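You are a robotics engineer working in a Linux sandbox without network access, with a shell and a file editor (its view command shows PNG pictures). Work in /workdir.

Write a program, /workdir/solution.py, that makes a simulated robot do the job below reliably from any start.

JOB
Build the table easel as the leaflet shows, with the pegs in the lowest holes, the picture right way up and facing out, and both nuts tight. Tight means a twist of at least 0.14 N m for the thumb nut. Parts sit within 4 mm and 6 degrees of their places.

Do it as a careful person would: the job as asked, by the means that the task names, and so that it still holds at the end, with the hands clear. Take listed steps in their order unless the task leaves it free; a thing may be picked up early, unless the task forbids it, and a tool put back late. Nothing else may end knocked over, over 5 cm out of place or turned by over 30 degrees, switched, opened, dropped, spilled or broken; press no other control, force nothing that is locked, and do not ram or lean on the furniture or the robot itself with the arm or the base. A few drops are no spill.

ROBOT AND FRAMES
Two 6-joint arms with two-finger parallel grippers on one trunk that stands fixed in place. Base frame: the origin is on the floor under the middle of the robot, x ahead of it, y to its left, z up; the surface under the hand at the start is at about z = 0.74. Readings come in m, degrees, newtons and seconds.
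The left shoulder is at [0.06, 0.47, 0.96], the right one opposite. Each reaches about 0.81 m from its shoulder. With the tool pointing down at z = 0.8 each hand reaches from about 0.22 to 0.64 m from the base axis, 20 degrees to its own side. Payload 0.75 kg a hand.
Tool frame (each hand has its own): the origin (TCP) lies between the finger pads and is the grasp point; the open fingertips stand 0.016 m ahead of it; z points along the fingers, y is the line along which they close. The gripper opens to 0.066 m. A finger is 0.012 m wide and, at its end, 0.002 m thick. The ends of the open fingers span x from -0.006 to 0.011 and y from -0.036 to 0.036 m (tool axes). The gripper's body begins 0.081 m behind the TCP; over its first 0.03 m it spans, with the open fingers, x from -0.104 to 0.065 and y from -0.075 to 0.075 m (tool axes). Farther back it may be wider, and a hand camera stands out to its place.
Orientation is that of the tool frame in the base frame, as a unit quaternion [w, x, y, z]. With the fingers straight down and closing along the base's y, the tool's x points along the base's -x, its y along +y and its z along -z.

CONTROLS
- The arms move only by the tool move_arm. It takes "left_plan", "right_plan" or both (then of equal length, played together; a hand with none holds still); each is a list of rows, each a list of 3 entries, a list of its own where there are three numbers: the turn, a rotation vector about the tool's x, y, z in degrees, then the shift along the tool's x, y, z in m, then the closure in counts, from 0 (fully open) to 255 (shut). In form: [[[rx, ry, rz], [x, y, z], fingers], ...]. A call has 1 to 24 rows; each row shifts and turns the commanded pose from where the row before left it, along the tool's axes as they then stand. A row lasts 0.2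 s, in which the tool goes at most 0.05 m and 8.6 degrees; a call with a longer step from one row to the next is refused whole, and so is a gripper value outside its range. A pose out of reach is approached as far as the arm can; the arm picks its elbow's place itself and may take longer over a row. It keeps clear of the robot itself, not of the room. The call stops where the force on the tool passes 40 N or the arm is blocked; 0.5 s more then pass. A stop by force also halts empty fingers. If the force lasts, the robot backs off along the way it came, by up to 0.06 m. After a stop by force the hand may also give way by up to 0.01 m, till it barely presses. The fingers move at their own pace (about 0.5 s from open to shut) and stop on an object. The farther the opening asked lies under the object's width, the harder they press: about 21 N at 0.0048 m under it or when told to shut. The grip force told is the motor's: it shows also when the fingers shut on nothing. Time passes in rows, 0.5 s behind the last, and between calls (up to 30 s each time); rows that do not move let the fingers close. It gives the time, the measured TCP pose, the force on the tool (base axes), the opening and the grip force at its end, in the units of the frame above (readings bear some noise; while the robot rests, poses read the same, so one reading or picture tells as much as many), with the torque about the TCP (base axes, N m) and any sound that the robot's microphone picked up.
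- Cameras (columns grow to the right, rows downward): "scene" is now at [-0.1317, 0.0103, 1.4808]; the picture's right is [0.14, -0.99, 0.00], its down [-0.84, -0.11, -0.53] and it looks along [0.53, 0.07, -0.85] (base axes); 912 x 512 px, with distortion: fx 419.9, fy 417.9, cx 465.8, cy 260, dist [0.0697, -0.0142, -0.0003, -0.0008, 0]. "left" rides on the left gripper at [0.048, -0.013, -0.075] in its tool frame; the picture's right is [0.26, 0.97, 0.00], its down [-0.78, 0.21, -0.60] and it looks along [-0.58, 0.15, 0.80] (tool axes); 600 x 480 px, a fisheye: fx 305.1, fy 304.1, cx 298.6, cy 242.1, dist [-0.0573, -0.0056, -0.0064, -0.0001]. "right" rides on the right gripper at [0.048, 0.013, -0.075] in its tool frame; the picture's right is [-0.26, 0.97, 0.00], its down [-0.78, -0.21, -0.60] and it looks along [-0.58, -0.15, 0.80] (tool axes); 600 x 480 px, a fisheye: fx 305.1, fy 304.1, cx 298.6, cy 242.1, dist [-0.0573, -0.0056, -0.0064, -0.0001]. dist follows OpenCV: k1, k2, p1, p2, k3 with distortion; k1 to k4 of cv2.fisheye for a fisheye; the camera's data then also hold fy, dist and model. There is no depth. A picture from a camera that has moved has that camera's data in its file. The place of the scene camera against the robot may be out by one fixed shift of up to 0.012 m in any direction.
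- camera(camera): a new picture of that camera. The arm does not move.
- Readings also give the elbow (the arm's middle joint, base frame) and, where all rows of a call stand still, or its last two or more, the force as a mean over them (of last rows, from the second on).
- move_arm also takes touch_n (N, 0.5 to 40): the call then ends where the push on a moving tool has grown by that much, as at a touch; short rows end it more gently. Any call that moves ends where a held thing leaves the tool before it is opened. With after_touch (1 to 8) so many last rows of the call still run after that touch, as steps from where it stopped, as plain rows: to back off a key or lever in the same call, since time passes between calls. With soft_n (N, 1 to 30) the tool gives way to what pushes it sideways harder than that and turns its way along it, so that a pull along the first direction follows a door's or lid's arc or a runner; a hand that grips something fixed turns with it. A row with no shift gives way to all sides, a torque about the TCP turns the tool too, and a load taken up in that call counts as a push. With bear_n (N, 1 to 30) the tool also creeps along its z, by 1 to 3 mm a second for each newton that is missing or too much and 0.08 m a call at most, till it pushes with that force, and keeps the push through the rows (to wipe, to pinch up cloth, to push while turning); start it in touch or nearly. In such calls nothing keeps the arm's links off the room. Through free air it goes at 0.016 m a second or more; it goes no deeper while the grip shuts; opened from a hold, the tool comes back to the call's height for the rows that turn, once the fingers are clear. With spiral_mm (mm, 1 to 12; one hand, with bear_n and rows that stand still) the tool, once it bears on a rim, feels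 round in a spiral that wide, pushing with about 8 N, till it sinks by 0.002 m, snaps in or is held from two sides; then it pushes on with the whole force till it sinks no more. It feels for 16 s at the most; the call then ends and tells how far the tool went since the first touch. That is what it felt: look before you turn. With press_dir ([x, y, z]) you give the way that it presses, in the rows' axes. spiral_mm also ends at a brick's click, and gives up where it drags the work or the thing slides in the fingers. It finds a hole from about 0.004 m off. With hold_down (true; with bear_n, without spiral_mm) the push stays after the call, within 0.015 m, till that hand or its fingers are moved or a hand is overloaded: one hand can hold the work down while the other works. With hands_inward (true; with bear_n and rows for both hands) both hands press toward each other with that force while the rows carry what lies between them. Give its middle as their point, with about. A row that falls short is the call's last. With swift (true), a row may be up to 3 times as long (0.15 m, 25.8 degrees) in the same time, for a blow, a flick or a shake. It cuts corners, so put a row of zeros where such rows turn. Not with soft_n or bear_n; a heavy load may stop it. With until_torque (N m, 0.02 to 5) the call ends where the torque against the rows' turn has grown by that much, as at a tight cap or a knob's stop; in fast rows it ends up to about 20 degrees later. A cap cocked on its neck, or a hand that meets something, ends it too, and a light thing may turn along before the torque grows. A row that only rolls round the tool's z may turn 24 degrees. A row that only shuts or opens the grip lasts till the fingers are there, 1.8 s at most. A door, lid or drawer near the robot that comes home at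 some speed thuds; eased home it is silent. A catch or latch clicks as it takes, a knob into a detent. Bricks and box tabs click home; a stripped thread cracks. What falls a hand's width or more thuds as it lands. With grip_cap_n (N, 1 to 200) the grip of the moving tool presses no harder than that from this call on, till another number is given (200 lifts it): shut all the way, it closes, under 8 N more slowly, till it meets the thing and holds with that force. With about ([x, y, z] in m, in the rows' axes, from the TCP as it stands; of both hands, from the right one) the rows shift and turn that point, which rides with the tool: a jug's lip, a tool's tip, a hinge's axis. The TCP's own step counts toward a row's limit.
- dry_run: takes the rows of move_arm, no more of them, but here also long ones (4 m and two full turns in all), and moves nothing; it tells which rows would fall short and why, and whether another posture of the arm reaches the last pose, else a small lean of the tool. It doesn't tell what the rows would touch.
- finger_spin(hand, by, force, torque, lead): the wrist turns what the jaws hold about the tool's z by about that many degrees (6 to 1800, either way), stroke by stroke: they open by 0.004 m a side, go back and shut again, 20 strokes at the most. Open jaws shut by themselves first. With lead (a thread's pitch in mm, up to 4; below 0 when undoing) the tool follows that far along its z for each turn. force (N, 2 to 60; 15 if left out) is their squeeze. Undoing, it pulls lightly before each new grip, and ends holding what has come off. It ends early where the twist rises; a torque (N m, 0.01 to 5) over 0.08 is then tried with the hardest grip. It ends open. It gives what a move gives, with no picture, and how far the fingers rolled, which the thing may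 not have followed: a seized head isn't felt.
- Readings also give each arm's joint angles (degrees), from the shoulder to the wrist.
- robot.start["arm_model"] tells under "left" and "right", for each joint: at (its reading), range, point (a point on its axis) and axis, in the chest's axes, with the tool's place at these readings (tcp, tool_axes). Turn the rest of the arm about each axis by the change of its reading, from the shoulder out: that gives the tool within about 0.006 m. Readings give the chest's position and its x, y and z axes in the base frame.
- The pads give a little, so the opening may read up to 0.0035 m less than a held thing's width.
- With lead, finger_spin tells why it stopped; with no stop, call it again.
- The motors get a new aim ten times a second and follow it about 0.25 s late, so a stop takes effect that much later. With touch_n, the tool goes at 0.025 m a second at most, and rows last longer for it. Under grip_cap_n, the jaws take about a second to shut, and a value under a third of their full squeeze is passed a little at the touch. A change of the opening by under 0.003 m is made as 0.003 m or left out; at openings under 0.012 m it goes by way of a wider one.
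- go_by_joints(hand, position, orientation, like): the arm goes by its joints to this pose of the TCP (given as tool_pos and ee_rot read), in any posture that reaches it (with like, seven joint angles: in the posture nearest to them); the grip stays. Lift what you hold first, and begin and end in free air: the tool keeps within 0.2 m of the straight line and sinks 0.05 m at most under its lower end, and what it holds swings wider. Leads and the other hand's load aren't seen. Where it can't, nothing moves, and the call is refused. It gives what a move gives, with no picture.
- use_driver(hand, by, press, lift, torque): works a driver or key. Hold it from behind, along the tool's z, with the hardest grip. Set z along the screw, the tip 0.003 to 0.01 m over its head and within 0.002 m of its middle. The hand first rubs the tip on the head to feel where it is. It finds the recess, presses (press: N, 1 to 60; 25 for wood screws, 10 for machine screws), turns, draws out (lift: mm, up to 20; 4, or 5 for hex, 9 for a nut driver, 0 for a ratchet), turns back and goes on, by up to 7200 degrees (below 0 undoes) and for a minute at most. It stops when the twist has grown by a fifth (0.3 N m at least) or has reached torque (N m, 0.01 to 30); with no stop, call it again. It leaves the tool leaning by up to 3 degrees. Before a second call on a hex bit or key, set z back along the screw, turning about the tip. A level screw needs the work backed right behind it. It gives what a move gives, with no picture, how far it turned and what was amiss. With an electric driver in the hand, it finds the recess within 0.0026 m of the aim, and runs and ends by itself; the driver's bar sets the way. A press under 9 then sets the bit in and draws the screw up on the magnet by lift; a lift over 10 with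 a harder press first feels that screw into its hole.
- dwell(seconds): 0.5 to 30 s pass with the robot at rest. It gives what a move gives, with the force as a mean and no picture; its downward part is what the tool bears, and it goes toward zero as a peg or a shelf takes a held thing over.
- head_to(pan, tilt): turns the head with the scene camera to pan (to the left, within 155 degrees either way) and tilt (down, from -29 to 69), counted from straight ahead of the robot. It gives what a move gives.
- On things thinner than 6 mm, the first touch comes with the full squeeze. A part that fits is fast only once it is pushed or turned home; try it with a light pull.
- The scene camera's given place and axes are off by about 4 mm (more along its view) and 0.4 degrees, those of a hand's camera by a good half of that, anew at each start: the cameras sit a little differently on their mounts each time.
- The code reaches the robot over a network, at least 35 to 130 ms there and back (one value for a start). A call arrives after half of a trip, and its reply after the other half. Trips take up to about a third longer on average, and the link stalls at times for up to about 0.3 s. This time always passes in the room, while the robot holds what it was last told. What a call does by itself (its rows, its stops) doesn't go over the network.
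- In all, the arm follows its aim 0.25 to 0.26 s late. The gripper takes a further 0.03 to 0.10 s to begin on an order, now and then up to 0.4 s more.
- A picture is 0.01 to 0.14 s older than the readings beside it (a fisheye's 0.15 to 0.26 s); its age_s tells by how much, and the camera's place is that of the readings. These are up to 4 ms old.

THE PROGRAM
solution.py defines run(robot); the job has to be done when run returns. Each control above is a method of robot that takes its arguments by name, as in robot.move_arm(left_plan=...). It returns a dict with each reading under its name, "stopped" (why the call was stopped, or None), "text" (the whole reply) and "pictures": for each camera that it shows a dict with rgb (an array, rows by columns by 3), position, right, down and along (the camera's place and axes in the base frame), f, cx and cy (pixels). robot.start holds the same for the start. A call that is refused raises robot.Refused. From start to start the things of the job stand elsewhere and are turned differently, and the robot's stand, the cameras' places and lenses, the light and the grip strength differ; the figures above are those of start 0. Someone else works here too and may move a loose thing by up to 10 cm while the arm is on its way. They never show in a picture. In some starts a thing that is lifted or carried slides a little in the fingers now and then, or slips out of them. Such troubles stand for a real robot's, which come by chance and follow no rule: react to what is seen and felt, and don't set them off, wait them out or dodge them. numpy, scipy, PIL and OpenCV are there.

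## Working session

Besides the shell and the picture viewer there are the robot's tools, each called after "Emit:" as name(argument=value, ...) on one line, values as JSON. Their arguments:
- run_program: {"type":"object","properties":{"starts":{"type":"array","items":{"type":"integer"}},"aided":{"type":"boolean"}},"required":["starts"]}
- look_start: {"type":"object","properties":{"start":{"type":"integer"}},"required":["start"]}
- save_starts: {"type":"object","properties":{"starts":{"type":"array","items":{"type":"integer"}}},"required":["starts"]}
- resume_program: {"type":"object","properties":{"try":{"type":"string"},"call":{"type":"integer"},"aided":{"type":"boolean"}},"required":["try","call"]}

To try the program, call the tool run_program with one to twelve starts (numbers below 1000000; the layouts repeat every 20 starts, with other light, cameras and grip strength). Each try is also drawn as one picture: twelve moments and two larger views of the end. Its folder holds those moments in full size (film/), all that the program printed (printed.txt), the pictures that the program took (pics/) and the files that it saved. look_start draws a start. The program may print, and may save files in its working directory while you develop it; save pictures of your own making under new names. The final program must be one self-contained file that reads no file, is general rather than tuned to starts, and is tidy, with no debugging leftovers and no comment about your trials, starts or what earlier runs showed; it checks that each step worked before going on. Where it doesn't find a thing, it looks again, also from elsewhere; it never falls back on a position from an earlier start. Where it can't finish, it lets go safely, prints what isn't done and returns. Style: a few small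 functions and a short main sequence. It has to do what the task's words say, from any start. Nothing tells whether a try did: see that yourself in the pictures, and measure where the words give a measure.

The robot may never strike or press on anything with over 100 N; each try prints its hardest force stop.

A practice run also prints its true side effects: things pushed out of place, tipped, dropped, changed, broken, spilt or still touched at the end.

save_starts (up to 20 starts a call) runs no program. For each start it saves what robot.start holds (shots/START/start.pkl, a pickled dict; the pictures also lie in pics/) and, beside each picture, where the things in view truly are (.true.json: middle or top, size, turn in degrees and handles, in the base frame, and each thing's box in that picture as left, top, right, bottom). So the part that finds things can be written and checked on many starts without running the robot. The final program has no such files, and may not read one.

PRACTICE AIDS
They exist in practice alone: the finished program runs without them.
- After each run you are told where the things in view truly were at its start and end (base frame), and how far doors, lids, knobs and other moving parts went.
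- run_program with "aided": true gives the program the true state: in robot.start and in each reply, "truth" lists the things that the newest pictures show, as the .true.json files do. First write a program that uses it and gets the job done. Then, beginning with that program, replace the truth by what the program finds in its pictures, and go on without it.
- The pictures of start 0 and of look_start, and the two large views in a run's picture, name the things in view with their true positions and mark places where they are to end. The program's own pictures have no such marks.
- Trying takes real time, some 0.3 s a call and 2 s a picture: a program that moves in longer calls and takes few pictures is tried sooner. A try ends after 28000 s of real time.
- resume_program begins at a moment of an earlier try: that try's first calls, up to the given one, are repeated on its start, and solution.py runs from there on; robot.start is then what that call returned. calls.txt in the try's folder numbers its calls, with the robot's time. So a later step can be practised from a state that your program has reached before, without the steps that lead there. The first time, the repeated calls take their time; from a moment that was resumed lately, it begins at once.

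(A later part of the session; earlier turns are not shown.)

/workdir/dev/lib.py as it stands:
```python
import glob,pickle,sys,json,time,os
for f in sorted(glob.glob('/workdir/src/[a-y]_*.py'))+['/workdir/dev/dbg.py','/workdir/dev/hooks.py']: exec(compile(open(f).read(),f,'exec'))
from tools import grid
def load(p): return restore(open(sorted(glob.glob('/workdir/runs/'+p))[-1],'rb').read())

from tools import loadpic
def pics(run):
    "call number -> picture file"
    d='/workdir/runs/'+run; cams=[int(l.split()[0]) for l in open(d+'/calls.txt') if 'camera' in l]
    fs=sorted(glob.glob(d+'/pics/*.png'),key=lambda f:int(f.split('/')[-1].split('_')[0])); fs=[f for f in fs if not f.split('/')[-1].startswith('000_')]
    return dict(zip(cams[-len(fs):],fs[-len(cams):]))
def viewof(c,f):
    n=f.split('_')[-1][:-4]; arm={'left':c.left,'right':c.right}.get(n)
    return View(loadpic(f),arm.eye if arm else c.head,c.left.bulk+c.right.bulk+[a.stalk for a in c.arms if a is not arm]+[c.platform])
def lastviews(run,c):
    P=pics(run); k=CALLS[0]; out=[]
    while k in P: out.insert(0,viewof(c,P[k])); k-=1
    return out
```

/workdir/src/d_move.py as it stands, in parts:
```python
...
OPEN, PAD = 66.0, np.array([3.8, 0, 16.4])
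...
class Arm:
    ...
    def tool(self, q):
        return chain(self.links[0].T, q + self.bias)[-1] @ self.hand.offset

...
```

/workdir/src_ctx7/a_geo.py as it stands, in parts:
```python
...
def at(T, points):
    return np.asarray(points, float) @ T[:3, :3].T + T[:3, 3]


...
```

```bash
cd /workdir/runs; for s in 6 16 18 10; do echo; echo "#### $s"; sed -n '/===== peg0/,/===== peg1/p' 030_start$s/log.txt | grep -v "look\|    at " | cut -c1-150 | head -42; done
```

```text
#### 6
[281 479s] ===== peg0 Mon Dec 28 12:22:56 2026 cpu 112 rss 285
[281 479s] plan peg0 19.538402617078745 [('left', array([-3.,  0.,  8.]), array([-0.7,  0. , -0.7]))]
[315 542s]    seen 39.3 [ 3.2  -0.16] [ 1.65 -1.28 -0.15] base [29.81 -0.08 -0.  ]
[319 545s]    seen 30.3 [-1.04  1.3 ] [-0.34 -0.07  0.13] base [29.94  0.04  0.01]
[327 554s]    fk 23.3 [-2.73 -0.9 ]
[330 555s]    seen 23.5 [-1.11  0.04] [ 2.64 -4.21 -0.59] base [29.84  0.04 -0.03]
[331 557s]    fk 23.4 [-2.41 -1.37]
[334 558s]    seen 24.6 [-3.62 -0.1 ] [ 2.97 -4.79  0.58] base [29.81 -0.36  0.1 ]
[344 567s]    seen 27.3 [ 3.78 -0.8 ] [ 1.36 -1.78  0.6 ] base [30.3  -0.22  0.02]
[352 575s]    fk 22.9 [-2.99 -1.24]
[355 576s]    seen 23.6 [-0.86 -0.08] [ 2.25 -3.77 -0.06] base [30.19 -0.12  0.08]
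[356 578s]    fk 18.7 [-1.09 -1.52]
[359 579s]    seen 18.6 [-0.8  -0.72] [ 2.99 -4.16  0.17] base [30.33 -0.12  0.13]
[360 582s]    fk 13.2 [ 4.69 -2.55]
[363 583s]    seen 16.7 [ 1.26 -1.11] [-3.21  3.74  3.22] base [32.75 -2.25  0.83]
[364 586s]    fk 10.9 [-2.11  0.95]
[367 587s]    seen 10.6 [-3.   -1.52] [-1.99  2.7  -0.35] base [32.68 -2.27  0.87]
[368 590s]    fk 3.5 [-4.51 -5.28]
[371 590s]    seen 8.5 [-3.08 -4.12] [-4.45  2.92  1.64] base [33.73 -2.86  1.13]
[372 593s]    fk 4.4 [1.39 0.85]
[375 594s]    seen 6.0 [-1.51 -3.72] [-6.63  4.95  2.08] base [34.9  -2.26  1.52]
[376 597s]    fk 1.3 [-1.63 -0.44]
[379 597s]    seen 1.9 [-1.33 -0.76] [-3.08  2.64  2.85] base [34.97 -2.29  1.5 ]
[380 601s] TROUBLE the left arm does not reach
[397 629s] TROUBLE no grasp serves
[408 649s] TROUBLE it cannot be put down
[421 670s] TROUBLE no grasp serves
[472 769s] locate peg0 0.66 [-167.12   86.96    1.32   76.95   46.82  -95.65]
[477 784s] locate peg0 0.67 [-81.33 211.52   6.8   68.17  56.33 -82.81]
[477 784s] TROUBLE no grasp serves
[508 850s] locate peg0 0.66 [  48.74  226.06    6.38   84.75   15.85 -124.87]
[514 867s] locate peg0 0.66 [ 26.78 218.04  11.76 -33.04  69.05  39.91]
[520 886s] locate peg0 0.66 [  11.1   197.22    8.22   72.09   48.66 -100.15]
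[525 902s] locate peg0 0.66 [  11.55  198.06   11.14   81.04   52.76 -108.  ]
[529 911s] locate peg0 0.67 [-80.15 163.44   5.09  61.7   61.28 -74.28]
[529 911s] TROUBLE no grasp serves
[561 982s] locate peg0 0.66 [-211.12   77.84   -8.68   67.96   52.72  -72.97]
[565 993s] locate peg0 0.66 [-198.45  -60.37   -1.2   -55.02   63.97   67.46]
[570 1009s] locate peg0 0.66 [-211.72  -89.57   -9.57   75.38   74.33  -86.44]
[575 1022s] locate peg0 0.66 [-212.96  -67.98   -6.29   66.13   70.03 -102.63]
[580 1038s] locate peg0 0.66 [-173.96  -53.9     5.08  -55.9    21.96  118.44]
[580 1038s] TROUBLE it is not to be found

#### 16
[278 501s] ===== peg0 Mon Dec 28 12:23:09 2026 cpu 102 rss 295
[278 501s] plan peg0 20.16107862836055 [('left', array([-3.,  0.,  8.]), array([-0.7,  0. , -0.7]))]
[297 534s] TROUBLE it cannot be put in as it is held
[310 562s] plan peg0 14.501963173692168 [('left', array([-3.,  0.,  8.]), array([-0.7,  0. , -0.7]))]
[321 583s]    seen 39.1 [ 9.62 -1.38] [ 0.55 -0.65  1.65] base [28.93 -0.31 -0.23]
[326 588s]    seen 30.9 [ 0.31 -0.71] [ 1.    0.48 -0.4 ] base [28.96 -0.17 -0.25]
[334 596s]    fk 22.3 [-3.06 -1.26]
[337 597s]    seen 21.3 [-0.12  1.09] [ 4.09 -4.    0.33] base [29.09 -0.27 -0.24]
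[338 600s]    fk 17.2 [-1.04 -0.56]
[341 600s]    seen 16.8 [0.57 0.99] [ 2.61 -1.95  1.1 ] base [29.13 -0.26 -0.19]
[342 603s]    fk 8.6 [-2.17 -1.04]
[345 604s]    seen 8.3 [0.02 0.88] [ 2.7  -3.05  0.52] base [29.29 -0.29 -0.24]
[346 606s]    fk -0.5 [-1.37 -1.02]
[349 607s]    seen 0.4 [0.23 1.82] [ 3.83 -2.6   1.  ] base [30.02 -0.82 -0.03]
[354 614s] final 0.7 [0.41 1.61 0.  ] [ 2.29 -2.5   1.1 ] base [29.95 -0.85  0.06  0.02  0.08  0.03]
[354 614s] ===== peg1 Mon Dec 28 12:25:44 2026 cpu 122 rss 295

#### 18
[285 486s] ===== peg0 Mon Dec 28 12:23:13 2026 cpu 107 rss 307
[285 486s] plan peg0 23.068100552326186 [('left', array([-3.,  0.,  8.]), array([-0.7,  0. , -0.7]))]
[305 525s] TROUBLE it cannot be put in as it is held
[319 556s] plan peg0 15.946836674212284 [('left', array([-2.,  0.,  8.]), array([-0.7,  0. , -0.7]))]
[330 580s]    seen 39.6 [12.44 -3.16] [ 0.61 -0.84  1.51] base [29.77 -0.23  0.02]
[336 585s]    seen 30.4 [ 1.26 -0.47] [ 1.71 -0.35 -0.49] base [29.63 -0.15  0.09]
[340 590s]    fk 23.6 [-3.62 -1.25]
[343 590s]    seen 23.3 [-0.52  0.49] [ 3.46 -3.72 -0.05] base [29.74 -0.12  0.1 ]
[344 593s]    fk 19.3 [0.99 0.37]
[347 594s]    seen 17.9 [-0.09 -0.13] [ 1.51 -1.9   0.01] base [29.91 -0.06  0.05]
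[348 596s]    fk 14.8 [-1.51 -0.91]
[351 597s]    seen 16.1 [-0.37  0.02] [ 2.02 -3.15 -0.19] base [30.01  0.08  0.09]
[352 599s]    fk 13.9 [-2.48 -1.55]
[355 600s]    seen 13.2 [-0.23  0.03] [ 2.65 -2.43 -0.15] base [29.96  0.06  0.07]
[356 602s]    fk 10.9 [-1.17 -0.82]
[359 603s]    seen 10.5 [0.48 0.51] [ 1.53 -1.55 -0.23] base [29.84 -0.08  0.12]
[360 606s]    fk 7.3 [-1.03 -0.2 ]
[363 606s]    seen 7.2 [-0.27  0.66] [ 1.23 -1.23 -0.3 ] base [29.88  0.06  0.11]
[364 609s]    fk 0.6 [-0.84  0.19]
[367 610s]    seen 0.7 [-0.34  1.48] [ 1.29 -0.62  0.38] base [29.89 -0.    0.06]
[372 615s] final 0.8 [-0.04  0.86  0.  ] [ 0.24 -1.42  0.31] base [29.84 -0.09 -0.05  0.01  0.01  0.06]
[372 615s] ===== peg1 Mon Dec 28 12:26:30 2026 cpu 132 rss 307

#### 10
[239 438s] ===== peg0 Mon Dec 28 12:22:03 2026 cpu 100 rss 283
[239 438s] plan peg0 14.003569064518398 [('left', array([-3.,  2.,  9.]), array([-0.7,  0.4, -0.5]))]
[273 496s]    seen 38.9 [ 4.87 -1.61] [ 1.31 -2.45 -0.01] base [30.36 -0.48 -0.01]
[279 502s]    seen 29.6 [-1.33  1.4 ] [ 0.77 -0.96 -0.23] base [30.4  -0.59 -0.  ]
[284 508s]    fk 23.5 [-3.77 -1.43]
[287 509s]    seen 23.8 [0.41 0.19] [ 2.99 -7.19 -0.75] base [30.5  -0.55  0.06]
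[288 512s]    fk 19.8 [1.02 0.75]
[291 513s]    seen 20.1 [-0.62 -0.23] [ 1.68 -6.13 -0.43] base [30.82 -0.74  0.18]
[292 515s]    fk 16.3 [-1.38 -0.2 ]
[295 516s]    seen 16.6 [-3.01 -2.46] [-4.13  3.12 -2.74] base [30.91 -0.68  0.16]
[296 519s]    fk 9.6 [-1.89 -2.62]
[299 520s]    seen 14.5 [-0.14 -0.17] [ 0.46 -3.1  -2.81] base [34.56 -2.01  0.89]
[300 523s]    fk 10.4 [-0.92  1.09]
[303 524s]    seen 9.9 [-3.17 -2.21] [-3.61  3.3  -5.97] base [34.49 -1.87  0.95]
[304 528s]    fk 0.7 [-0.6  -1.59]
[307 528s]    seen 9.1 [-4.63 -4.01] [-6.6   5.32 -5.4 ] base [40.71 -2.24  2.17]
[308 533s] TROUBLE it binds
[327 578s] plan peg0 9.668040961646348 [('left', array([-4., -3.,  7.]), array([-0.7, -0.5, -0.5]))]
[338 600s]    seen 43.2 [ 2.87 -1.15] [-0.13  0.01  0.47] base [40.4  -1.56  2.3 ]
[343 606s]    seen 29.6 [-0.62 -0.15] [ 0.42  0.34 -0.57] base [40.46 -1.63  2.29]
[346 610s]    fk 23.6 [-2.21 -2.75]
[349 611s]    seen 24.0 [ 0.9  -1.17] [ 3.25 -9.1   0.03] base [40.36 -1.49  2.27]
[350 614s]    fk 19.1 [1.43 0.82]
[353 614s]    seen 18.8 [0.79 0.56] [ 3.09 -8.93 -0.07] base [40.44 -1.67  2.28]
[354 617s]    fk 15.6 [-2.16 -0.15]
[357 618s]    seen 15.0 [2.46 1.24] [ 2.79 -7.52 -0.73] base [40.32 -1.75  2.24]
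[358 621s]    fk 7.5 [-2.63 -1.08]
[361 622s]    seen 12.1 [2.06 1.17] [ 1.66 -7.38 -0.16] base [44.27 -2.01  3.19]
[362 625s]    fk 6.8 [-1.42  0.77]
[365 626s]    seen 6.7 [4.85 2.25] [ 4.79 -9.99 -1.83] base [44.32 -1.82  3.18]
[366 628s]    fk 0.2 [ 1.16 -1.32]
[369 629s]    seen 2.1 [8.14 3.18] [  4.87 -11.07   1.06] base [45.99 -2.29  3.64]
[370 634s] TROUBLE it binds
[388 672s] TROUBLE it cannot be put down
[401 696s] plan peg0 9.725594776580621 [('left', array([-5., -2.,  5.]), array([-0.8, -0.3, -0.5]))]
[411 712s]    seen 41.6 [ 5.35 -3.05] [-0.2  -0.75  0.87] base [46.23 -2.17  3.71]
[416 717s]    seen 29.4 [-0.91 -0.06] [-0.16  0.1  -0.82] base [46.07 -2.06  3.74]
[419 721s]    fk 20.4 [-1.11 -0.18]
[422 722s]    seen 19.7 [-0.57  0.12] [ 0.62 -0.85 -0.73] base [46.28 -2.02  3.65]
[423 726s]    fk 14.8 [-0.37 -0.27]
[426 727s]    seen 15.1 [0.84 0.65] [ 0.3  -1.69  0.16] base [46.33 -1.96  3.66]
[427 731s]    fk 7.0 [-1.16 -1.19]
```

```bash
cd /workdir/dev; export OMP_NUM_THREADS=1; python lz.py 030_start10 peg0 60 287 291 295 299 303 307 349 361 365; grep -E "^\[(287|291|295|299|303|307|349|361|365) " ../runs/030_start10/log.txt | grep look
```

```text
[287 509s] look ['l', 'r'] base 0.85 pot 0.83 up0 0.89 up1 0.89 peg0 0.83
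[291 513s] look ['l', 'r'] base 0.84 pot 0.83 up0 0.88 up1 0.90 peg0 0.77
[295 516s] look ['l', 'r'] base 0.85 pot 0.83 up0 0.90 up1 0.86 peg0 0.83
[299 520s] look ['l', 'r'] base 0.82 pot 0.78 up0 0.89 up1 0.85 peg0 0.83
[303 524s] look ['l', 'r'] base 0.81 pot 0.78 up0 0.93 up1 0.83 peg0 0.78
[307 528s] look ['l', 'r'] base 0.81 pot 0.85 up0 0.91 up1 0.86 peg0 0.76
[349 611s] look ['l', 'r'] base 0.79 pot 0.87 up0 0.94 up1 0.93 peg0 0.83
[361 622s] look ['l', 'r'] base 0.82 pot 0.88 up0 0.93 up1 0.82 peg0 0.80
[365 626s] look ['l', 'r'] base 0.86 pot 0.84 up0 0.93 up1 0.79 peg0 0.81
```

View /workdir/v/a.png

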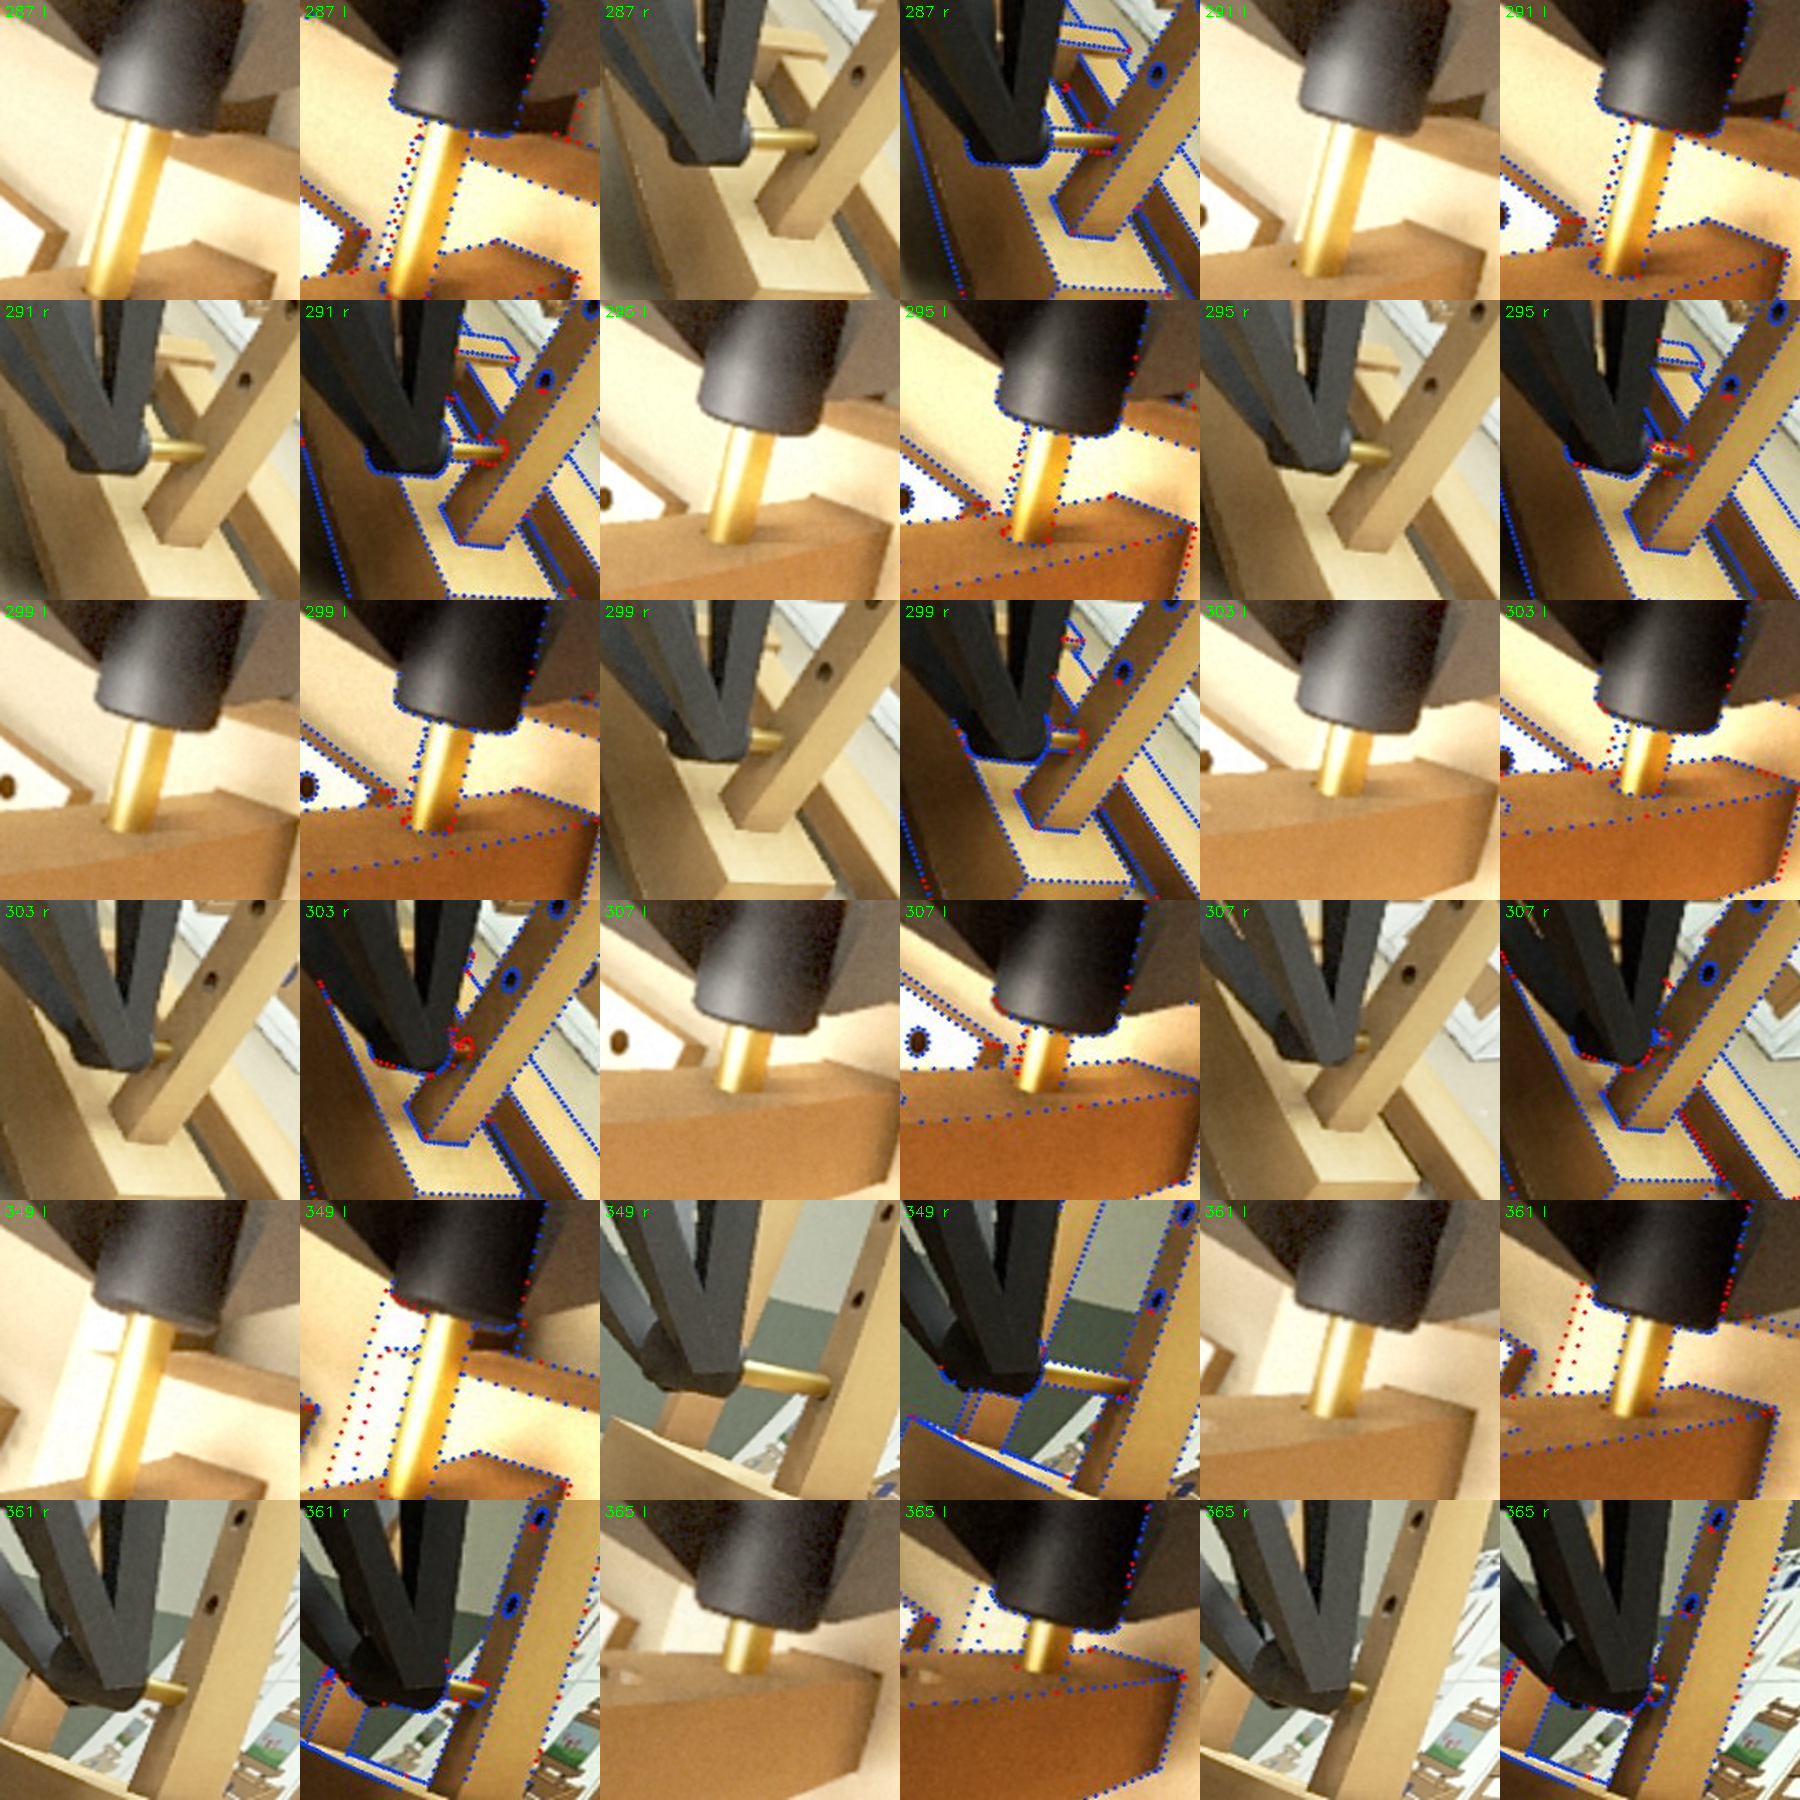

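```bash
cd /workdir/runs; sed -n '/===== ledge/,$p' 030_start11/log.txt | cut -c1-250 | head -24; cd ../dev; cat > z22.py <<'E'
from lib import *
run='030_start11'; c=load(run+'/snap_*_survey.pkl'); M=pickle.load(open('/workdir/runs/%s/moves.pkl'%run,'rb'))
idx=[i for i,m in enumerate(M) if m[6]]
for n,q0,path,aim,q1,learn,held in M[idx[-1]-5:idx[-1]+2]:
    a=c.left if n=='left' else c.right
    print(n,held,[at(a.tool(q),PAD).round() for q in (q0,q1,path[0],path[-1])],a.tool(q1)[:3,2].round(1))
E
python z22.py; sed -n 440,452p ../runs/030_start11/calls.txt; cd ../runs; for s in 12 18 19 9 16; do echo "### $s"; grep -v "    at \|    fk " 030_start$s/log.txt | grep -B3 -A3 "not where it was" | cut -c1-200 | head -30; done
```

```text
[426 670s] ===== ledge Mon Dec 28 12:27:45 2026 cpu 152 rss 306
[426 670s] plan ledge 28.982027398743064 [('right', array([-10.,  15.,   6.]), array([ 0.,  0., -1.])), ('left', array([-10.,  87.,   8.]), array([ 0. , -1. , -0.3]))]
[436 709s] look ['r'] ledge 0.94
[439 712s] look ['r'] ledge 0.95
[447 721s] look ['r'] ledge 0.96
[450 734s] !! stopped in row 5 (right hand): the held thing left the tool; the commanded pose is now the measured one ['heard: thud, thud, thud', 'stopped in row 5 (right hand): the held thing left the tool; the commanded pose is now the measured one
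[450 734s] TROUBLE the right arm fell short: stopped in row 5 (right hand): the held thing left the tool; the commanded pose is now the measured one
[463 761s] look ['r'] 
[467 768s] look ['r'] 
[467 768s] locate ledge 0.66 [-199.56  166.24   13.36  170.37   13.09   -9.89]
[471 787s] look ['r'] 
[471 787s] locate ledge 0.66 [-218.28   28.58   -9.      0.      0.     -0.  ]
[475 809s] look ['r'] 
[475 809s] locate ledge 0.66 [-225.96  148.49   29.79 -131.77    3.13 -120.69]
[479 833s] look ['r'] 
[479 833s] locate ledge 0.66 [-162.57 -106.08   46.8  -123.81   17.9  -129.36]
[484 860s] look ['r'] 
[484 860s] locate ledge 0.66 [-205.41   25.03   11.7     0.93  175.13   -1.87]
[484 860s] TROUBLE it is not to be found
[496 901s] look ['l'] 
[501 912s] look ['l'] 
[501 912s] locate ledge 0.66 [-169.19   -1.56  -10.7    -0.84    4.34   -0.1 ]
[506 935s] look ['l'] 
[506 935s] locate ledge 0.66 [-184.02   62.26   10.87 -130.44    2.3  -120.83]
right False [array([ 389., -322.,  804.]), array([ 391., -321.,  805.]), array([ 390., -321.,  804.]), array([ 390., -321.,  804.])] [ 0.  0. -1.]
right False [array([ 392., -321.,  805.]), array([ 389., -321.,  776.]), array([ 391., -321.,  791.]), array([ 389., -321.,  777.])] [ 0. -0. -1.]
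right False [array([ 388., -322.,  776.]), array([ 389., -323.,  755.]), array([ 389., -322.,  769.]), array([ 389., -322.,  756.])] [ 0. -0. -1.]
right False [array([ 389., -323.,  755.]), array([ 389., -322.,  755.]), array([ 389., -322.,  756.]), array([ 389., -322.,  756.])] [ 0. -0. -1.]
right False [array([ 389., -322.,  755.]), array([ 389., -321.,  756.]), array([ 389., -322.,  755.]), array([ 389., -322.,  755.])] [-0. -0. -1.]
right True [array([ 389., -321.,  756.]), array([ 389., -321.,  794.]), array([ 389., -321.,  787.]), array([ 389., -321.,  796.])] [-0. -0. -1.]
right False [array([ 323.,  -11., 1019.]), array([ 287., -489.,  992.]), array([ 300., -498.,  988.]), array([ 287., -490.,  993.])] [ 0.1  0.  -1. ]
440 713.3 s move_arm
441 714.1 s move_arm
442 715.1 s move_arm
443 715.9 s move_arm
444 717.3 s move_arm
445 719.9 s move_arm
446 720.8 s move_arm
447 720.9 s camera
448 726.9 s move_arm
449 732.2 s move_arm
450 734.3 s move_arm
451 735.1 s go_by_joints
452 735.9 s go_by_joints
### 12
[78 202s] ===== pot Mon Dec 28 12:15:50 2026 cpu 54 rss 306
[78 202s] plan pot 9.885655668532657 [('left', array([ 2.,  1., 30.]), array([ 0.4,  0.2, -0.9]))]
[83 211s] look ['l'] pot 0.41
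[83 211s] TROUBLE it is not where it was
[99 240s] look ['l', 'r'] pot 0.42
[107 257s] look ['l'] 
[111 264s] look ['l'] 
--
[563 898s] plan canvas 19.275208322534944 [('right', array([  0., -77., 110.]), array([ 0. ,  0.9, -0.5]))]
[572 920s] look ['r'] canvas 0.77
[575 923s] look ['r'] canvas 0.43
[575 923s] TROUBLE it is not where it was
[596 968s] look ['l', 'r'] canvas 0.95
[596 968s] plan canvas 19.387015320341327 [('right', array([  0., -77., 110.]), array([ 0. ,  0.9, -0.5]))]
[606 997s] look ['r'] canvas 0.87
--
[1382 2035s]   felt 0.18 idle 0.13 w 26.2 [-1.82  5.53  0.13] [0.65 0.37 0.81]
[1382 2035s] stroke True w 26.2 felt 0.18 deg 67.5 [-1.82  5.53  0.13]
[1387 2040s] look ['r'] base 0.35 easel 0.28 up0 0.80 up1 0.71 nut0 0.85
[1387 2040s] TROUBLE the base is not where it was
[1407 2077s] look ['l', 'r'] nut0 0.85
[1407 2077s] swing right 82.5 lean 60
[1415 2095s] look ['r'] base 0.93 easel 0.86 up0 0.78 up1 0.69 nut0 0.77
### 18
[464 773s] look ['l', 'r'] ledge 0.88
[469 777s] look ['l', 'r'] ledge 0.88
[476 786s] look ['l'] ledge 0.52
[476 786s] TROUBLE it is not where it was
[489 809s] look ['l', 'r'] ledge 0.94
[492 819s] plan ledge 9.119573457325558 [('left', array([-11.,  87.,   8.]), array([ 0. , -1. , -0.3]))]
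[504 846s] look ['l', 'r'] base 0.90 easel 0.83 up0 0.89 up1 0.91 ledge 0.92
### 19
[800 1382s] look ['l', 'r'] base 0.60 easel 0.85 up0 0.73 up1 0.57 rail 0.80
[800 1382s]    seen 0.2 [ 0.9  -0.11] [0.44 0.2  0.34] base [33.02 -1.26  1.08]
[805 1389s] look ['l', 'r'] base 0.44 easel 0.78 up0 0.71 up1 0.69 rail 0.82
[805 1389s] TROUBLE the base is not where it was
[825 1432s] look ['l', 'r'] rail 0.91
[825 1432s] ===== nut0 Mon Dec 28 12:44:50 2026 cpu 285 rss 291
[825 1432s] plan nut0 15.592944373062647 [('left', array([1., 3., 8.]), array([ 0.2,  0.7, -0.7]))]
### 9
### 16
```

```bash
cd /workdir/runs; for r in 02[2-6]_* 030_*; do [ -f $r/log.txt ] && awk -v r=$r '/=====/{p=$4} /!!/ && /thud|left the tool/{print r, p, substr($0,1,150)}' $r/log.txt | head -4; done; ls
```

```text
026_start0 nut1 [1418 2414s] !! stopped in row 2 (left hand): the held thing left the tool; the commanded pose is now the measured one ['stopped in row 2 (left hand):
026_start0 nut1 [1500 2553s] !! stopped in row 1 (left hand): the held thing left the tool; the commanded pose is now the measured one ['stopped in row 1 (left hand):
026_start2 nut0 [740 1159s] !! stopped in row 6 (left hand): the held thing left the tool; the commanded pose is now the measured one ['stopped in row 6 (left hand): 
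026_start7 ledge [444 685s] !! stopped in row 6 (right hand): the held thing left the tool; the commanded pose is now the measured one ['stopped in row 6 (right hand):
030_start11 ledge [450 734s] !! stopped in row 5 (right hand): the held thing left the tool; the commanded pose is now the measured one ['heard: thud, thud, thud', 'sto
030_start19 nut0 [1096 1903s] !! stopped in row 3 (right hand): the held thing left the tool; the commanded pose is now the measured one ['stopped in row 3 (right hand
030_start19 nut0 [1177 2031s] !! stopped in row 3 (right hand): the held thing left the tool; the commanded pose is now the measured one ['stopped in row 3 (right hand
030_start19 nut0 [1259 2158s] !! stopped in row 1 (right hand): the held thing left the tool; the commanded pose is now the measured one ['stopped in row 1 (right hand
030_start4 up0 [138 279s] !! stopped in row 9 (left hand): the held thing left the tool; the commanded pose is now the measured one ['stopped in row 9 (left hand): t
020_start5
021_start5
022_start5
023_start5
024_start0
024_start3
025_start13
025_start15
025_start17
025_start18
025_start2
025_start7
025_start8
025_start9
026_start0
026_start1
026_start13
026_start14
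026_start15
026_start17
026_start2
026_start3
026_start5
026_start7
027_start0
028_start0
029_start0
030_start10
030_start11
030_start12
030_start16
030_start18
030_start19
030_start4
030_start6
030_start8
030_start9
```

```bash
cd /workdir/runs; sed -n '/===== nut0/,$p' 030_start19/log.txt | grep -v "look\|    at \|    fk " | cut -c1-170 | grep -v "regrip 8\|stroke False" | head -120
```

```text
[825 1432s] ===== nut0 Mon Dec 28 12:44:50 2026 cpu 285 rss 291
[825 1432s] plan nut0 15.592944373062647 [('left', array([1., 3., 8.]), array([ 0.2,  0.7, -0.7]))]
[855 1489s]    seen 22.8 [-2.2   1.27] [ 0.77  0.26 -0.47] base [35.    0.48  1.3 ]
[859 1494s]    seen 12.2 [-0.08  1.2 ] [0.73 0.24 0.15] base [35.    0.47  1.32]
[865 1499s]    seen 6.9 [-0.35  0.38] [ 0.09 -0.    0.21] base [35.08  0.08  1.4 ]
[870 1505s] final 6.7 [-0.47  0.72  0.  ] [-0.22 -0.06  0.08] base [34.88  0.08  0.09 -0.05 -0.01  1.47]
[870 1505s] swing right 127.5 lean 42
[1060 1854s] regrip 200 err [ 0.22  0.05 -1.04] h 0.77 base [34.45  0.04  1.16]
[1066 1862s]   felt -0.12 idle 0.06 w 25.2 [-0.23 -0.87 -1.44] [ 0.03 -0.12  0.07]
[1067 1863s]   felt -0.17 idle 0.06 w 25.2 [-0.06 -0.48 -1.58] [ 0.21 -0.13  0.25]
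[1068 1864s]   felt -0.10 idle 0.06 w 25.2 [-0.3  -0.76 -1.74] [0.24 0.09 0.07]
[1069 1866s]   felt -0.07 idle 0.06 w 25.2 [ 0.91  0.32 -1.49] [ 0.23 -0.13 -0.13]
[1070 1868s]   felt -0.10 idle 0.06 w 25.2 [ 0.8  -0.32 -1.53] [-0.01 -0.1  -0.09]
[1071 1869s]   felt -0.06 idle 0.06 w 25.2 [ 1.23 -1.17 -1.86] [-0.05  0.07  0.07]
[1071 1869s] stroke True w 25.2 felt -0.06 deg 127.5 [ 1.23 -1.17 -1.86]
[1079 1881s] regrip 200 err [-0.72 -0.3  -0.7 ] h 0.48 base [34.51 -0.13  1.22]
[1088 1891s]   felt 0.12 idle 0.07 w 26.9 [-1.58 -0.19 -1.42] [ 0.03 -0.16  0.76]
[1089 1893s]   felt -0.16 idle 0.07 w 25.9 [-0.19 -0.37 -1.74] [0.37 0.06 0.15]
[1093 1898s]   felt 0.12 idle 0.07 w 25.9 [-1.42  1.18 -1.83] [-0.01  0.25  0.67]
[1094 1900s]   felt -0.10 idle 0.07 w 24.5 [ 2.11 -0.44 -1.82] [0.05 0.06 0.17]
[1095 1901s]   felt -0.01 idle 0.07 w 22.0 [ 5.7  -4.24 -1.75] [-0.36  0.27  0.08]
[1096 1903s] !! stopped in row 3 (right hand): the held thing left the tool; the commanded pose is now the measured one ['stopped in row 3 (right hand): the held thing le
[1096 1903s] TROUBLE the right arm fell short: stopped in row 3 (right hand): the held thing left the tool; the commanded pose is now the measured one
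[1116 1940s] swing right 150.0 lean 42
[1131 1968s] regrip 200 err [-0.21 -0.5   0.67] h 0.42 base [19.5   0.43 -2.55]
[1137 1975s]   felt -0.11 idle 0.11 w 25.5 [ 0.02  0.28 -0.24] [0.17 0.09 0.58]
[1141 1980s]   felt 0.19 idle 0.11 w 25.5 [-1.62  0.17 -0.66] [0.39 0.02 1.25]
[1142 1982s]   felt -0.00 idle 0.11 w 27.3 [-1.11 -0.   -1.  ] [ 0.59 -0.16  0.32]
[1146 1987s]   felt 0.15 idle 0.11 w 25.5 [ 0.12  0.94 -1.81] [ 0.11 -0.21  0.67]
[1147 1989s]   felt -0.01 idle 0.11 w 27.3 [ 0.41  0.27 -2.5 ] [ 0.21 -0.04  0.29]
[1151 1994s]   felt 0.15 idle 0.11 w 25.2 [ 1.81 -0.48 -3.26] [-0.42 -0.26  0.54]
[1155 1998s]   felt 0.04 idle 0.11 w 25.5 [ 3.61 -2.46 -2.96] [-0.85 -0.13 -0.1 ]
[1155 1998s] stroke True w 25.5 felt 0.04 deg 150.0 [ 3.61 -2.46 -2.96]
[1162 2010s] regrip 200 err [ 0.3  -0.48  0.55] h 0.23 base [19.71  0.67 -2.51]
[1168 2017s]   felt 0.01 idle 0.09 w 27.3 [-2.02  0.31 -0.06] [ 0.35 -0.04  0.82]
[1172 2022s]   felt 0.13 idle 0.09 w 25.2 [-2.72  0.06 -0.47] [ 0.29 -0.07  1.01]
[1173 2024s]   felt 0.02 idle 0.09 w 27.3 [-1.96  0.88 -0.74] [0.57 0.   0.79]
[1174 2026s]   felt 0.09 idle 0.09 w 25.2 [-0.    1.62 -1.15] [0.62 0.17 0.93]
[1175 2027s]   felt -0.03 idle 0.09 w 25.5 [ 1.84 -0.02 -1.33] [0.26 0.04 0.34]
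[1176 2029s]   felt 0.07 idle 0.09 w 22.7 [ 5.6  -2.99 -1.47] [-0.09  0.28  0.18]
[1177 2031s] !! stopped in row 3 (right hand): the held thing left the tool; the commanded pose is now the measured one ['stopped in row 3 (right hand): the held thing le
[1177 2031s] TROUBLE the right arm fell short: stopped in row 3 (right hand): the held thing left the tool; the commanded pose is now the measured one
[1197 2067s] swing right 142.5 lean 36
[1209 2092s] regrip 200 err [-0.12  0.14 -0.04] h 0.13 base [10.62  7.65 -3.57]
[1214 2099s]   felt 0.08 idle 0.09 w 27.3 [-0.94 -0.44 -0.04] [0.22 0.22 0.97]
[1218 2104s]   felt 0.09 idle 0.09 w 25.2 [-1.44 -0.87 -0.35] [0.14 0.05 0.98]
[1219 2106s]   felt 0.03 idle 0.09 w 26.9 [-1.14 -0.57 -0.55] [0.08 0.14 0.66]
[1223 2111s]   felt 0.10 idle 0.09 w 25.2 [ 0.32  0.65 -1.75] [ 0.15 -0.12  0.72]
[1227 2116s]   felt -0.01 idle 0.09 w 26.2 [ 2.27 -0.49 -1.87] [-0.13  0.11  0.24]
[1228 2118s]   felt 0.09 idle 0.09 w 23.4 [ 5.45 -2.61 -2.22] [-0.22  0.1   0.62]
[1229 2118s]   felt -0.06 idle 0.09 w 22.0 [ 6.8  -4.01 -2.19] [-0.38  0.05  0.17]
[1229 2118s] stroke True w 22.0 felt -0.06 deg 142.5 [ 6.8  -4.01 -2.19]
[1237 2131s] regrip 200 err [ 0.01 -0.35 -0.38] h 0.19 base [10.11  7.49 -3.68]
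[1246 2141s]   felt 0.12 idle 0.06 w 26.9 [-2.34 -0.81 -1.12] [ 0.1  -0.23  0.75]
[1250 2146s]   felt 0.10 idle 0.06 w 25.2 [-2.01 -1.21 -1.12] [ 0.07 -0.13  0.73]
[1251 2148s]   felt 0.01 idle 0.06 w 27.3 [-2.75 -0.38 -1.43] [ 0.39 -0.19  0.65]
[1255 2153s]   felt 0.08 idle 0.06 w 25.2 [-0.25  1.48 -1.75] [-0.14 -0.21  0.39]
[1256 2154s]   felt -0.11 idle 0.06 w 25.5 [ 1.65 -0.38 -1.96] [ 0.12 -0.1   0.18]
[1257 2156s]   felt 0.02 idle 0.06 w 22.7 [ 5.25 -2.78 -2.  ] [-0.4   0.38  0.  ]
[1258 2157s]   felt 0.02 idle 0.06 w 21.7 [ 6.83 -4.27 -1.83] [-0.36  0.25 -0.12]
[1258 2157s] stroke True w 21.7 felt 0.02 deg 142.5 [ 6.83 -4.27 -1.83]
[1259 2158s] !! stopped in row 1 (right hand): the held thing left the tool; the commanded pose is now the measured one ['stopped in row 1 (right hand): the held thing le
[1259 2158s] TROUBLE the right arm fell short: stopped in row 1 (right hand): the held thing left the tool; the commanded pose is now the measured one
[1280 2201s] swing right 150.0 lean 30
[1295 2228s] regrip 200 err [-0.18 -0.48 -0.84] h 0.08 base [-9.86 15.67 -6.96]
[1304 2239s]   felt 0.32 idle -0.01 w 26.6 [-1.81 -0.28 -0.61] [ 0.09 -0.11  1.04]
[1304 2239s] stroke True w 26.6 felt 0.32 deg 22.5 [-1.81 -0.28 -0.61]
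[1310 2246s] regrip 200 err [ 0.48 -0.45  0.74] h 0.13 base [-9.9  15.73 -7.09]
[1319 2256s]   felt 0.24 idle -0.02 w 26.9 [-1.41  0.4   0.35] [-0.09  0.14  1.17]
[1319 2256s] stroke True w 26.9 felt 0.24 deg 22.5 [-1.41  0.4   0.35]
[1323 2261s] ===== nut1 Mon Dec 28 13:05:30 2026 cpu 351 rss 291
[1323 2261s] plan nut1 11.874631966252544 [('left', array([-1., -3.,  8.]), array([-0.2, -0.6, -0.7]))]
[1355 2316s]    seen 29.2 [0.13 4.  ] [-0.1  -0.08 -0.09] base [-8.71 15.13 -6.94]
[1361 2322s]    seen 15.4 [1.86 0.19] [ 0.29  0.73 -0.57] base [-8.71 15.02 -6.91]
[1370 2329s]    seen 8.9 [ 1.83 -0.76] [10.89  2.39  0.4 ] base [-8.72 15.06 -6.88]
[1381 2339s]    seen 9.9 [1.66 0.  ] [-0.51 -0.15  0.89] base [-9.33 15.04 -6.96]
[1385 2343s]    seen 9.9 [ 0.67 -0.37] [-0.34 -0.41  0.88] base [-9.17 15.07 -6.97]
[1389 2347s]    seen 9.7 [-2.28 -8.89] [ 1.36 -1.3   0.04] base [-8.86 15.08 -6.96]
[1394 2352s]    seen 9.7 [ 0.67 -0.29] [-1.28  0.06  1.13] base [-9.19 15.08 -7.01]
[1398 2356s]    seen 9.8 [1.03 0.25] [-0.99 -0.55  0.96] base [-9.18 15.1  -6.94]
[1402 2359s]    seen 9.8 [0.93 0.33] [-1.09 -0.62  1.74] base [-9.14 15.04 -6.93]
[1406 2363s]    seen 9.8 [0.61 0.58] [-0.59 -0.    0.25] base [-9.09 15.08 -6.91]
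[1414 2370s]    seen 9.7 [-0.52 -0.38] [-1.41 -0.59  1.8 ] base [-9.06 15.31 -7.03]
[1418 2373s]    seen 10.0 [-0.47 -0.32] [-0.86 -0.38  0.65] base [-9.04 15.58 -6.99]
[1422 2377s]    seen 9.9 [ 0.03 -0.33] [-1.11 -0.89  1.56] base [-8.7  15.45 -7.  ]
[1426 2380s]    seen 9.9 [-0.24 -0.19] [-0.59 -0.62  0.68] base [-9.09 15.51 -6.96]
[1433 2386s]    seen 9.7 [-0.29  0.44] [-1.12 -0.23  0.22] base [-9.1  15.49 -6.97]
[1437 2390s]    seen 9.5 [0.32 0.97] [-1.58 -0.89  1.2 ] base [-8.99 15.3  -7.05]
[1441 2393s]    seen 9.4 [-0.02  0.08] [-0.86 -0.16  0.26] base [-8.95 15.36 -6.99]
[1445 2397s]    seen 9.3 [0.32 0.36] [-1.29 -0.76  0.84] base [-9.31 15.35 -7.03]
[1453 2404s]    seen 9.2 [ 0.4  -1.64] [-0.92  0.03  0.97] base [-9.06 15.28 -7.03]
[1457 2408s]    seen 9.4 [ 0.87 -1.57] [-0.7  -0.18  0.78] base [-9.3  15.27 -6.94]
[1461 2411s]    seen 9.8 [ 0.09 -2.38] [-0.45 -0.02  0.65] base [-9.42 15.52 -6.91]
[1467 2417s]    seen 9.6 [ 0.31 -0.05] [-1.23 -0.38  1.09] base [-9.1  15.29 -6.99]
[1471 2420s]    seen 9.7 [ 0.1  -0.41] [-0.44 -0.12  0.2 ] base [-9.22 15.29 -6.95]
[1475 2424s]    seen 9.6 [ 0.54 -0.23] [-1.16 -0.34  0.49] base [-9.2  15.25 -6.96]
[1479 2427s]    seen 9.6 [ 0.11 -0.69] [-0.86  0.07  0.78] base [-9.16 15.32 -6.94]
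[1484 2432s]    seen 9.5 [ 0.26 -0.16] [-1.5  -0.68  1.25] base [-9.11 15.24 -6.96]
[1488 2435s]    seen 9.7 [-0.04  0.07] [-0.44 -0.17  0.37] base [-9.24 15.19 -6.94]
[1492 2439s]    seen 9.6 [ 0.19 -0.81] [-1.35 -0.32  1.09] base [-9.16 15.14 -6.96]
[1496 2442s]    seen 9.7 [ 0.53 -0.3 ] [-1.33 -0.74  1.17] base [-9.25 15.11 -6.9 ]
[1503 2449s]    seen 9.6 [ 0.19 -1.34] [-0.98 -0.19  0.29] base [-9.08 15.03 -6.91]
[1507 2452s]    seen 9.7 [-0.1  -1.16] [-0.67 -0.04  0.64] base [-9.17 15.09 -6.85]
[1511 2456s]    seen 9.9 [ 0.27 -1.16] [-0.66 -0.46  0.85] base [-9.18 15.07 -6.89]
[1515 2460s]    seen 9.9 [ 0.19 -0.13] [-0.86 -0.55  0.69] base [-9.02 15.02 -6.8 ]
[1520 2465s]    seen 9.9 [-0.57 -0.95] [-1.17  0.08  0.29] base [-9.17 15.   -6.83]
[1524 2468s]    seen 9.8 [ 0.17 -0.36] [-1.26 -0.6   0.61] base [-9.06 14.97 -6.87]
[1528 2472s]    seen 9.8 [0.42 0.13] [-1.28 -0.34  1.13] base [-8.93 14.96 -6.85]
[1532 2475s]    seen 9.9 [ 0.28 -0.2 ] [-0.69 -0.34  0.2 ] base [-9.12 15.08 -6.81]
[1538 2481s]    seen 9.5 [0.62 0.42] [-1.47 -0.32  1.03] base [-9.01 14.95 -6.93]
[1542 2484s]    seen 9.6 [0.12 0.04] [-0.71 -0.08  0.07] base [-9.28 14.98 -6.9 ]
[1546 2488s]    seen 9.4 [0.78 0.35] [-0.92 -0.39  0.6 ] base [-9.04 15.02 -6.87]
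[1550 2491s]    seen 9.4 [1.06 0.25] [-0.9  -0.28  1.17] base [-9.33 15.01 -6.91]
[1559 2500s]    seen 9.4 [-0.25 -0.72] [-0.83 -0.27  0.14] base [-9.19 15.04 -6.88]
[1563 2503s]    seen 9.4 [ 0.3  -0.23] [-1.04 -0.62  0.33] base [-9.02 15.06 -6.88]
[1567 2506s]    seen 9.4 [0.37 0.19] [-1.   -0.55  0.63] base [-9.24 14.97 -6.98]
[1571 2510s]    seen 9.4 [-0.02 -0.35] [-0.52 -0.27 -0.23] base [-9.16 14.91 -6.95]
[1573 2514s] TROUBLE it does not go in
[1590 2547s] plan nut1 6.0505641166491415 [('left', array([ 0., -2.,  8.]), array([ 0.2, -0.8, -0.6]))]
[1600 2562s]    seen 22.6 [0.38 4.13] [-0.98  0.06 -0.91] base [-9.45 15.53 -6.97]
```

```bash
cd /workdir/dev; export OMP_NUM_THREADS=1; python lz.py 030_start19 nut1 70 1361 1370 1385 1406 1441 1492 1567; sed -n '/\[1573/,/swing/p' ../runs/030_start19/log.txt | grep -v "look\|   at \|  fk " | cut -c1-120 | awk 'NR<8 || NR>45' | head -40;  sed -n '/\[1381/,/\[1410/p' ../runs/030_start19/log.txt | cut -c1-120
```

```text
[1573 2514s] TROUBLE it does not go in
[1590 2547s] plan nut1 6.0505641166491415 [('left', array([ 0., -2.,  8.]), array([ 0.2, -0.8, -0.6]))]
[1600 2562s]    seen 22.6 [0.38 4.13] [-0.98  0.06 -0.91] base [-9.45 15.53 -6.97]
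[1605 2566s]    seen 15.4 [ 0.06 -0.76] [-0.11 -0.14  0.03] base [-9.36 15.59 -6.96]
[1612 2573s]    seen 9.4 [ 0.21 -0.55] [-1.16 -0.54 -0.15] base [-9.44 15.59 -6.95]
[1616 2577s]    seen 9.5 [ 0.16 -0.75] [-1.07 -0.22  0.19] base [-9.56 15.61 -6.9 ]
[1620 2581s]    seen 9.5 [ 0.14 -0.7 ] [-1.15 -0.09 -0.02] base [-9.41 15.5  -6.93]
[1807 2748s]    seen 9.9 [ 0.09 -0.8 ] [-0.82 -0.61  0.92] base [-9.65 15.7  -6.87]
[1813 2752s]    seen 9.7 [0.71 0.31] [-1.09 -0.03  0.6 ] base [-9.59 15.59 -6.91]
[1817 2756s]    seen 9.8 [1.17 0.71] [-0.97 -0.52  0.69] base [-9.41 15.48 -6.94]
[1821 2760s]    seen 9.8 [0.76 0.24] [-1.13 -0.65  0.86] base [-9.62 15.67 -6.97]
[1825 2764s]    seen 9.6 [ 0.37 -0.1 ] [-1.13 -0.49  0.78] base [-9.66 15.69 -6.99]
[1827 2768s] TROUBLE it does not go in
[1868 2856s] plan nut1 14.26384372398999 [('left', array([-2., -0.,  7.]), array([-0.4, -0.1, -0.9]))]
[1899 2923s]    seen 25.9 [-0.13  2.84] [-0.19  0.39 -0.01] base [-9.46 15.39 -7.08]
[1903 2926s]    seen 12.8 [-0.45  1.13] [ 0.69  0.31 -0.16] base [-9.55 15.45 -7.14]
[1910 2932s]    seen 9.8 [-0.3  -1.33] [-0.03  0.22  0.11] base [-9.41 15.23 -7.1 ]
[1914 2935s]    seen 9.9 [ 0.25 -1.68] [ 0.02 -0.3  -0.51] base [-9.61 15.45 -7.1 ]
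[1918 2939s]    seen 10.0 [-0.38 -0.89] [0.04 0.3  0.15] base [-9.51 15.39 -7.12]
[1922 2943s]    seen 6.1 [-0.61  0.05] [-0.22 -0.49 -0.56] base [-9.54 15.44 -7.12]
[1927 2949s] final 6.1 [-0.63  0.06  0.  ] [-0.48 -0.53 -0.48] base [-9.58 15.44 -0.12 -0.06  0.02 -7.1 ]
[1927 2949s] swing left 142.5 lean 30
[1381 2339s] look ['l', 'r'] base 0.82 easel 0.86 up0 0.60 up1 0.50 nut1 0.95
[1381 2339s]    seen 9.9 [1.66 0.  ] [-0.51 -0.15  0.89] base [-9.33 15.04 -6.96]
[1381 2339s]    at 9.9 [1.66 0.  ]
[1382 2342s]    fk 9.5 [0.13 0.61]
[1385 2343s] look ['l', 'r'] base 0.75 easel 0.90 up0 0.60 up1 0.36 nut1 0.92
[1385 2343s]    seen 9.9 [ 0.67 -0.37] [-0.34 -0.41  0.88] base [-9.17 15.07 -6.97]
[1385 2343s]    at 9.9 [ 0.67 -0.37]
[1386 2346s]    fk 9.9 [ 0.94 -0.25]
[1389 2347s] look ['l', 'r'] base 0.74 easel 0.88 up0 0.60 up1 0.78 nut1 0.92
[1389 2347s]    seen 9.7 [-2.28 -8.89] [ 1.36 -1.3   0.04] base [-8.86 15.08 -6.96]
[1390 2351s]    at 12.4 [-0.51 -0.34]
[1391 2351s]    fk 9.9 [ 0.89 -1.41]
[1394 2352s] look ['l', 'r'] base 0.87 easel 0.87 up0 0.60 up1 0.84 nut1 0.93
[1394 2352s]    seen 9.7 [ 0.67 -0.29] [-1.28  0.06  1.13] base [-9.19 15.08 -7.01]
[1394 2352s]    at 9.7 [ 0.67 -0.29]
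[1395 2355s]    fk 9.7 [0.66 0.39]
[1398 2356s] look ['l', 'r'] base 0.87 easel 0.86 up0 0.60 up1 0.85 nut1 0.94
[1398 2356s]    seen 9.8 [1.03 0.25] [-0.99 -0.55  0.96] base [-9.18 15.1  -6.94]
[1398 2356s]    at 9.8 [1.03 0.25]
[1399 2358s]    fk 9.8 [0.05 0.46]
[1402 2359s] look ['l', 'r'] base 0.80 easel 0.85 up0 0.60 up1 0.83 nut1 0.93
[1402 2359s]    seen 9.8 [0.93 0.33] [-1.09 -0.62  1.74] base [-9.14 15.04 -6.93]
[1402 2359s]    at 9.8 [0.93 0.33]
[1403 2362s]    fk 9.7 [-1.03  0.67]
[1406 2363s] look ['l', 'r'] base 0.78 easel 0.87 up0 0.60 up1 0.83 nut1 0.95
[1406 2363s]    seen 9.8 [0.61 0.58] [-0.59 -0.    0.25] base [-9.09 15.08 -6.91]
[1410 2368s]    at 12.2 [-0.2  -0.05]
```

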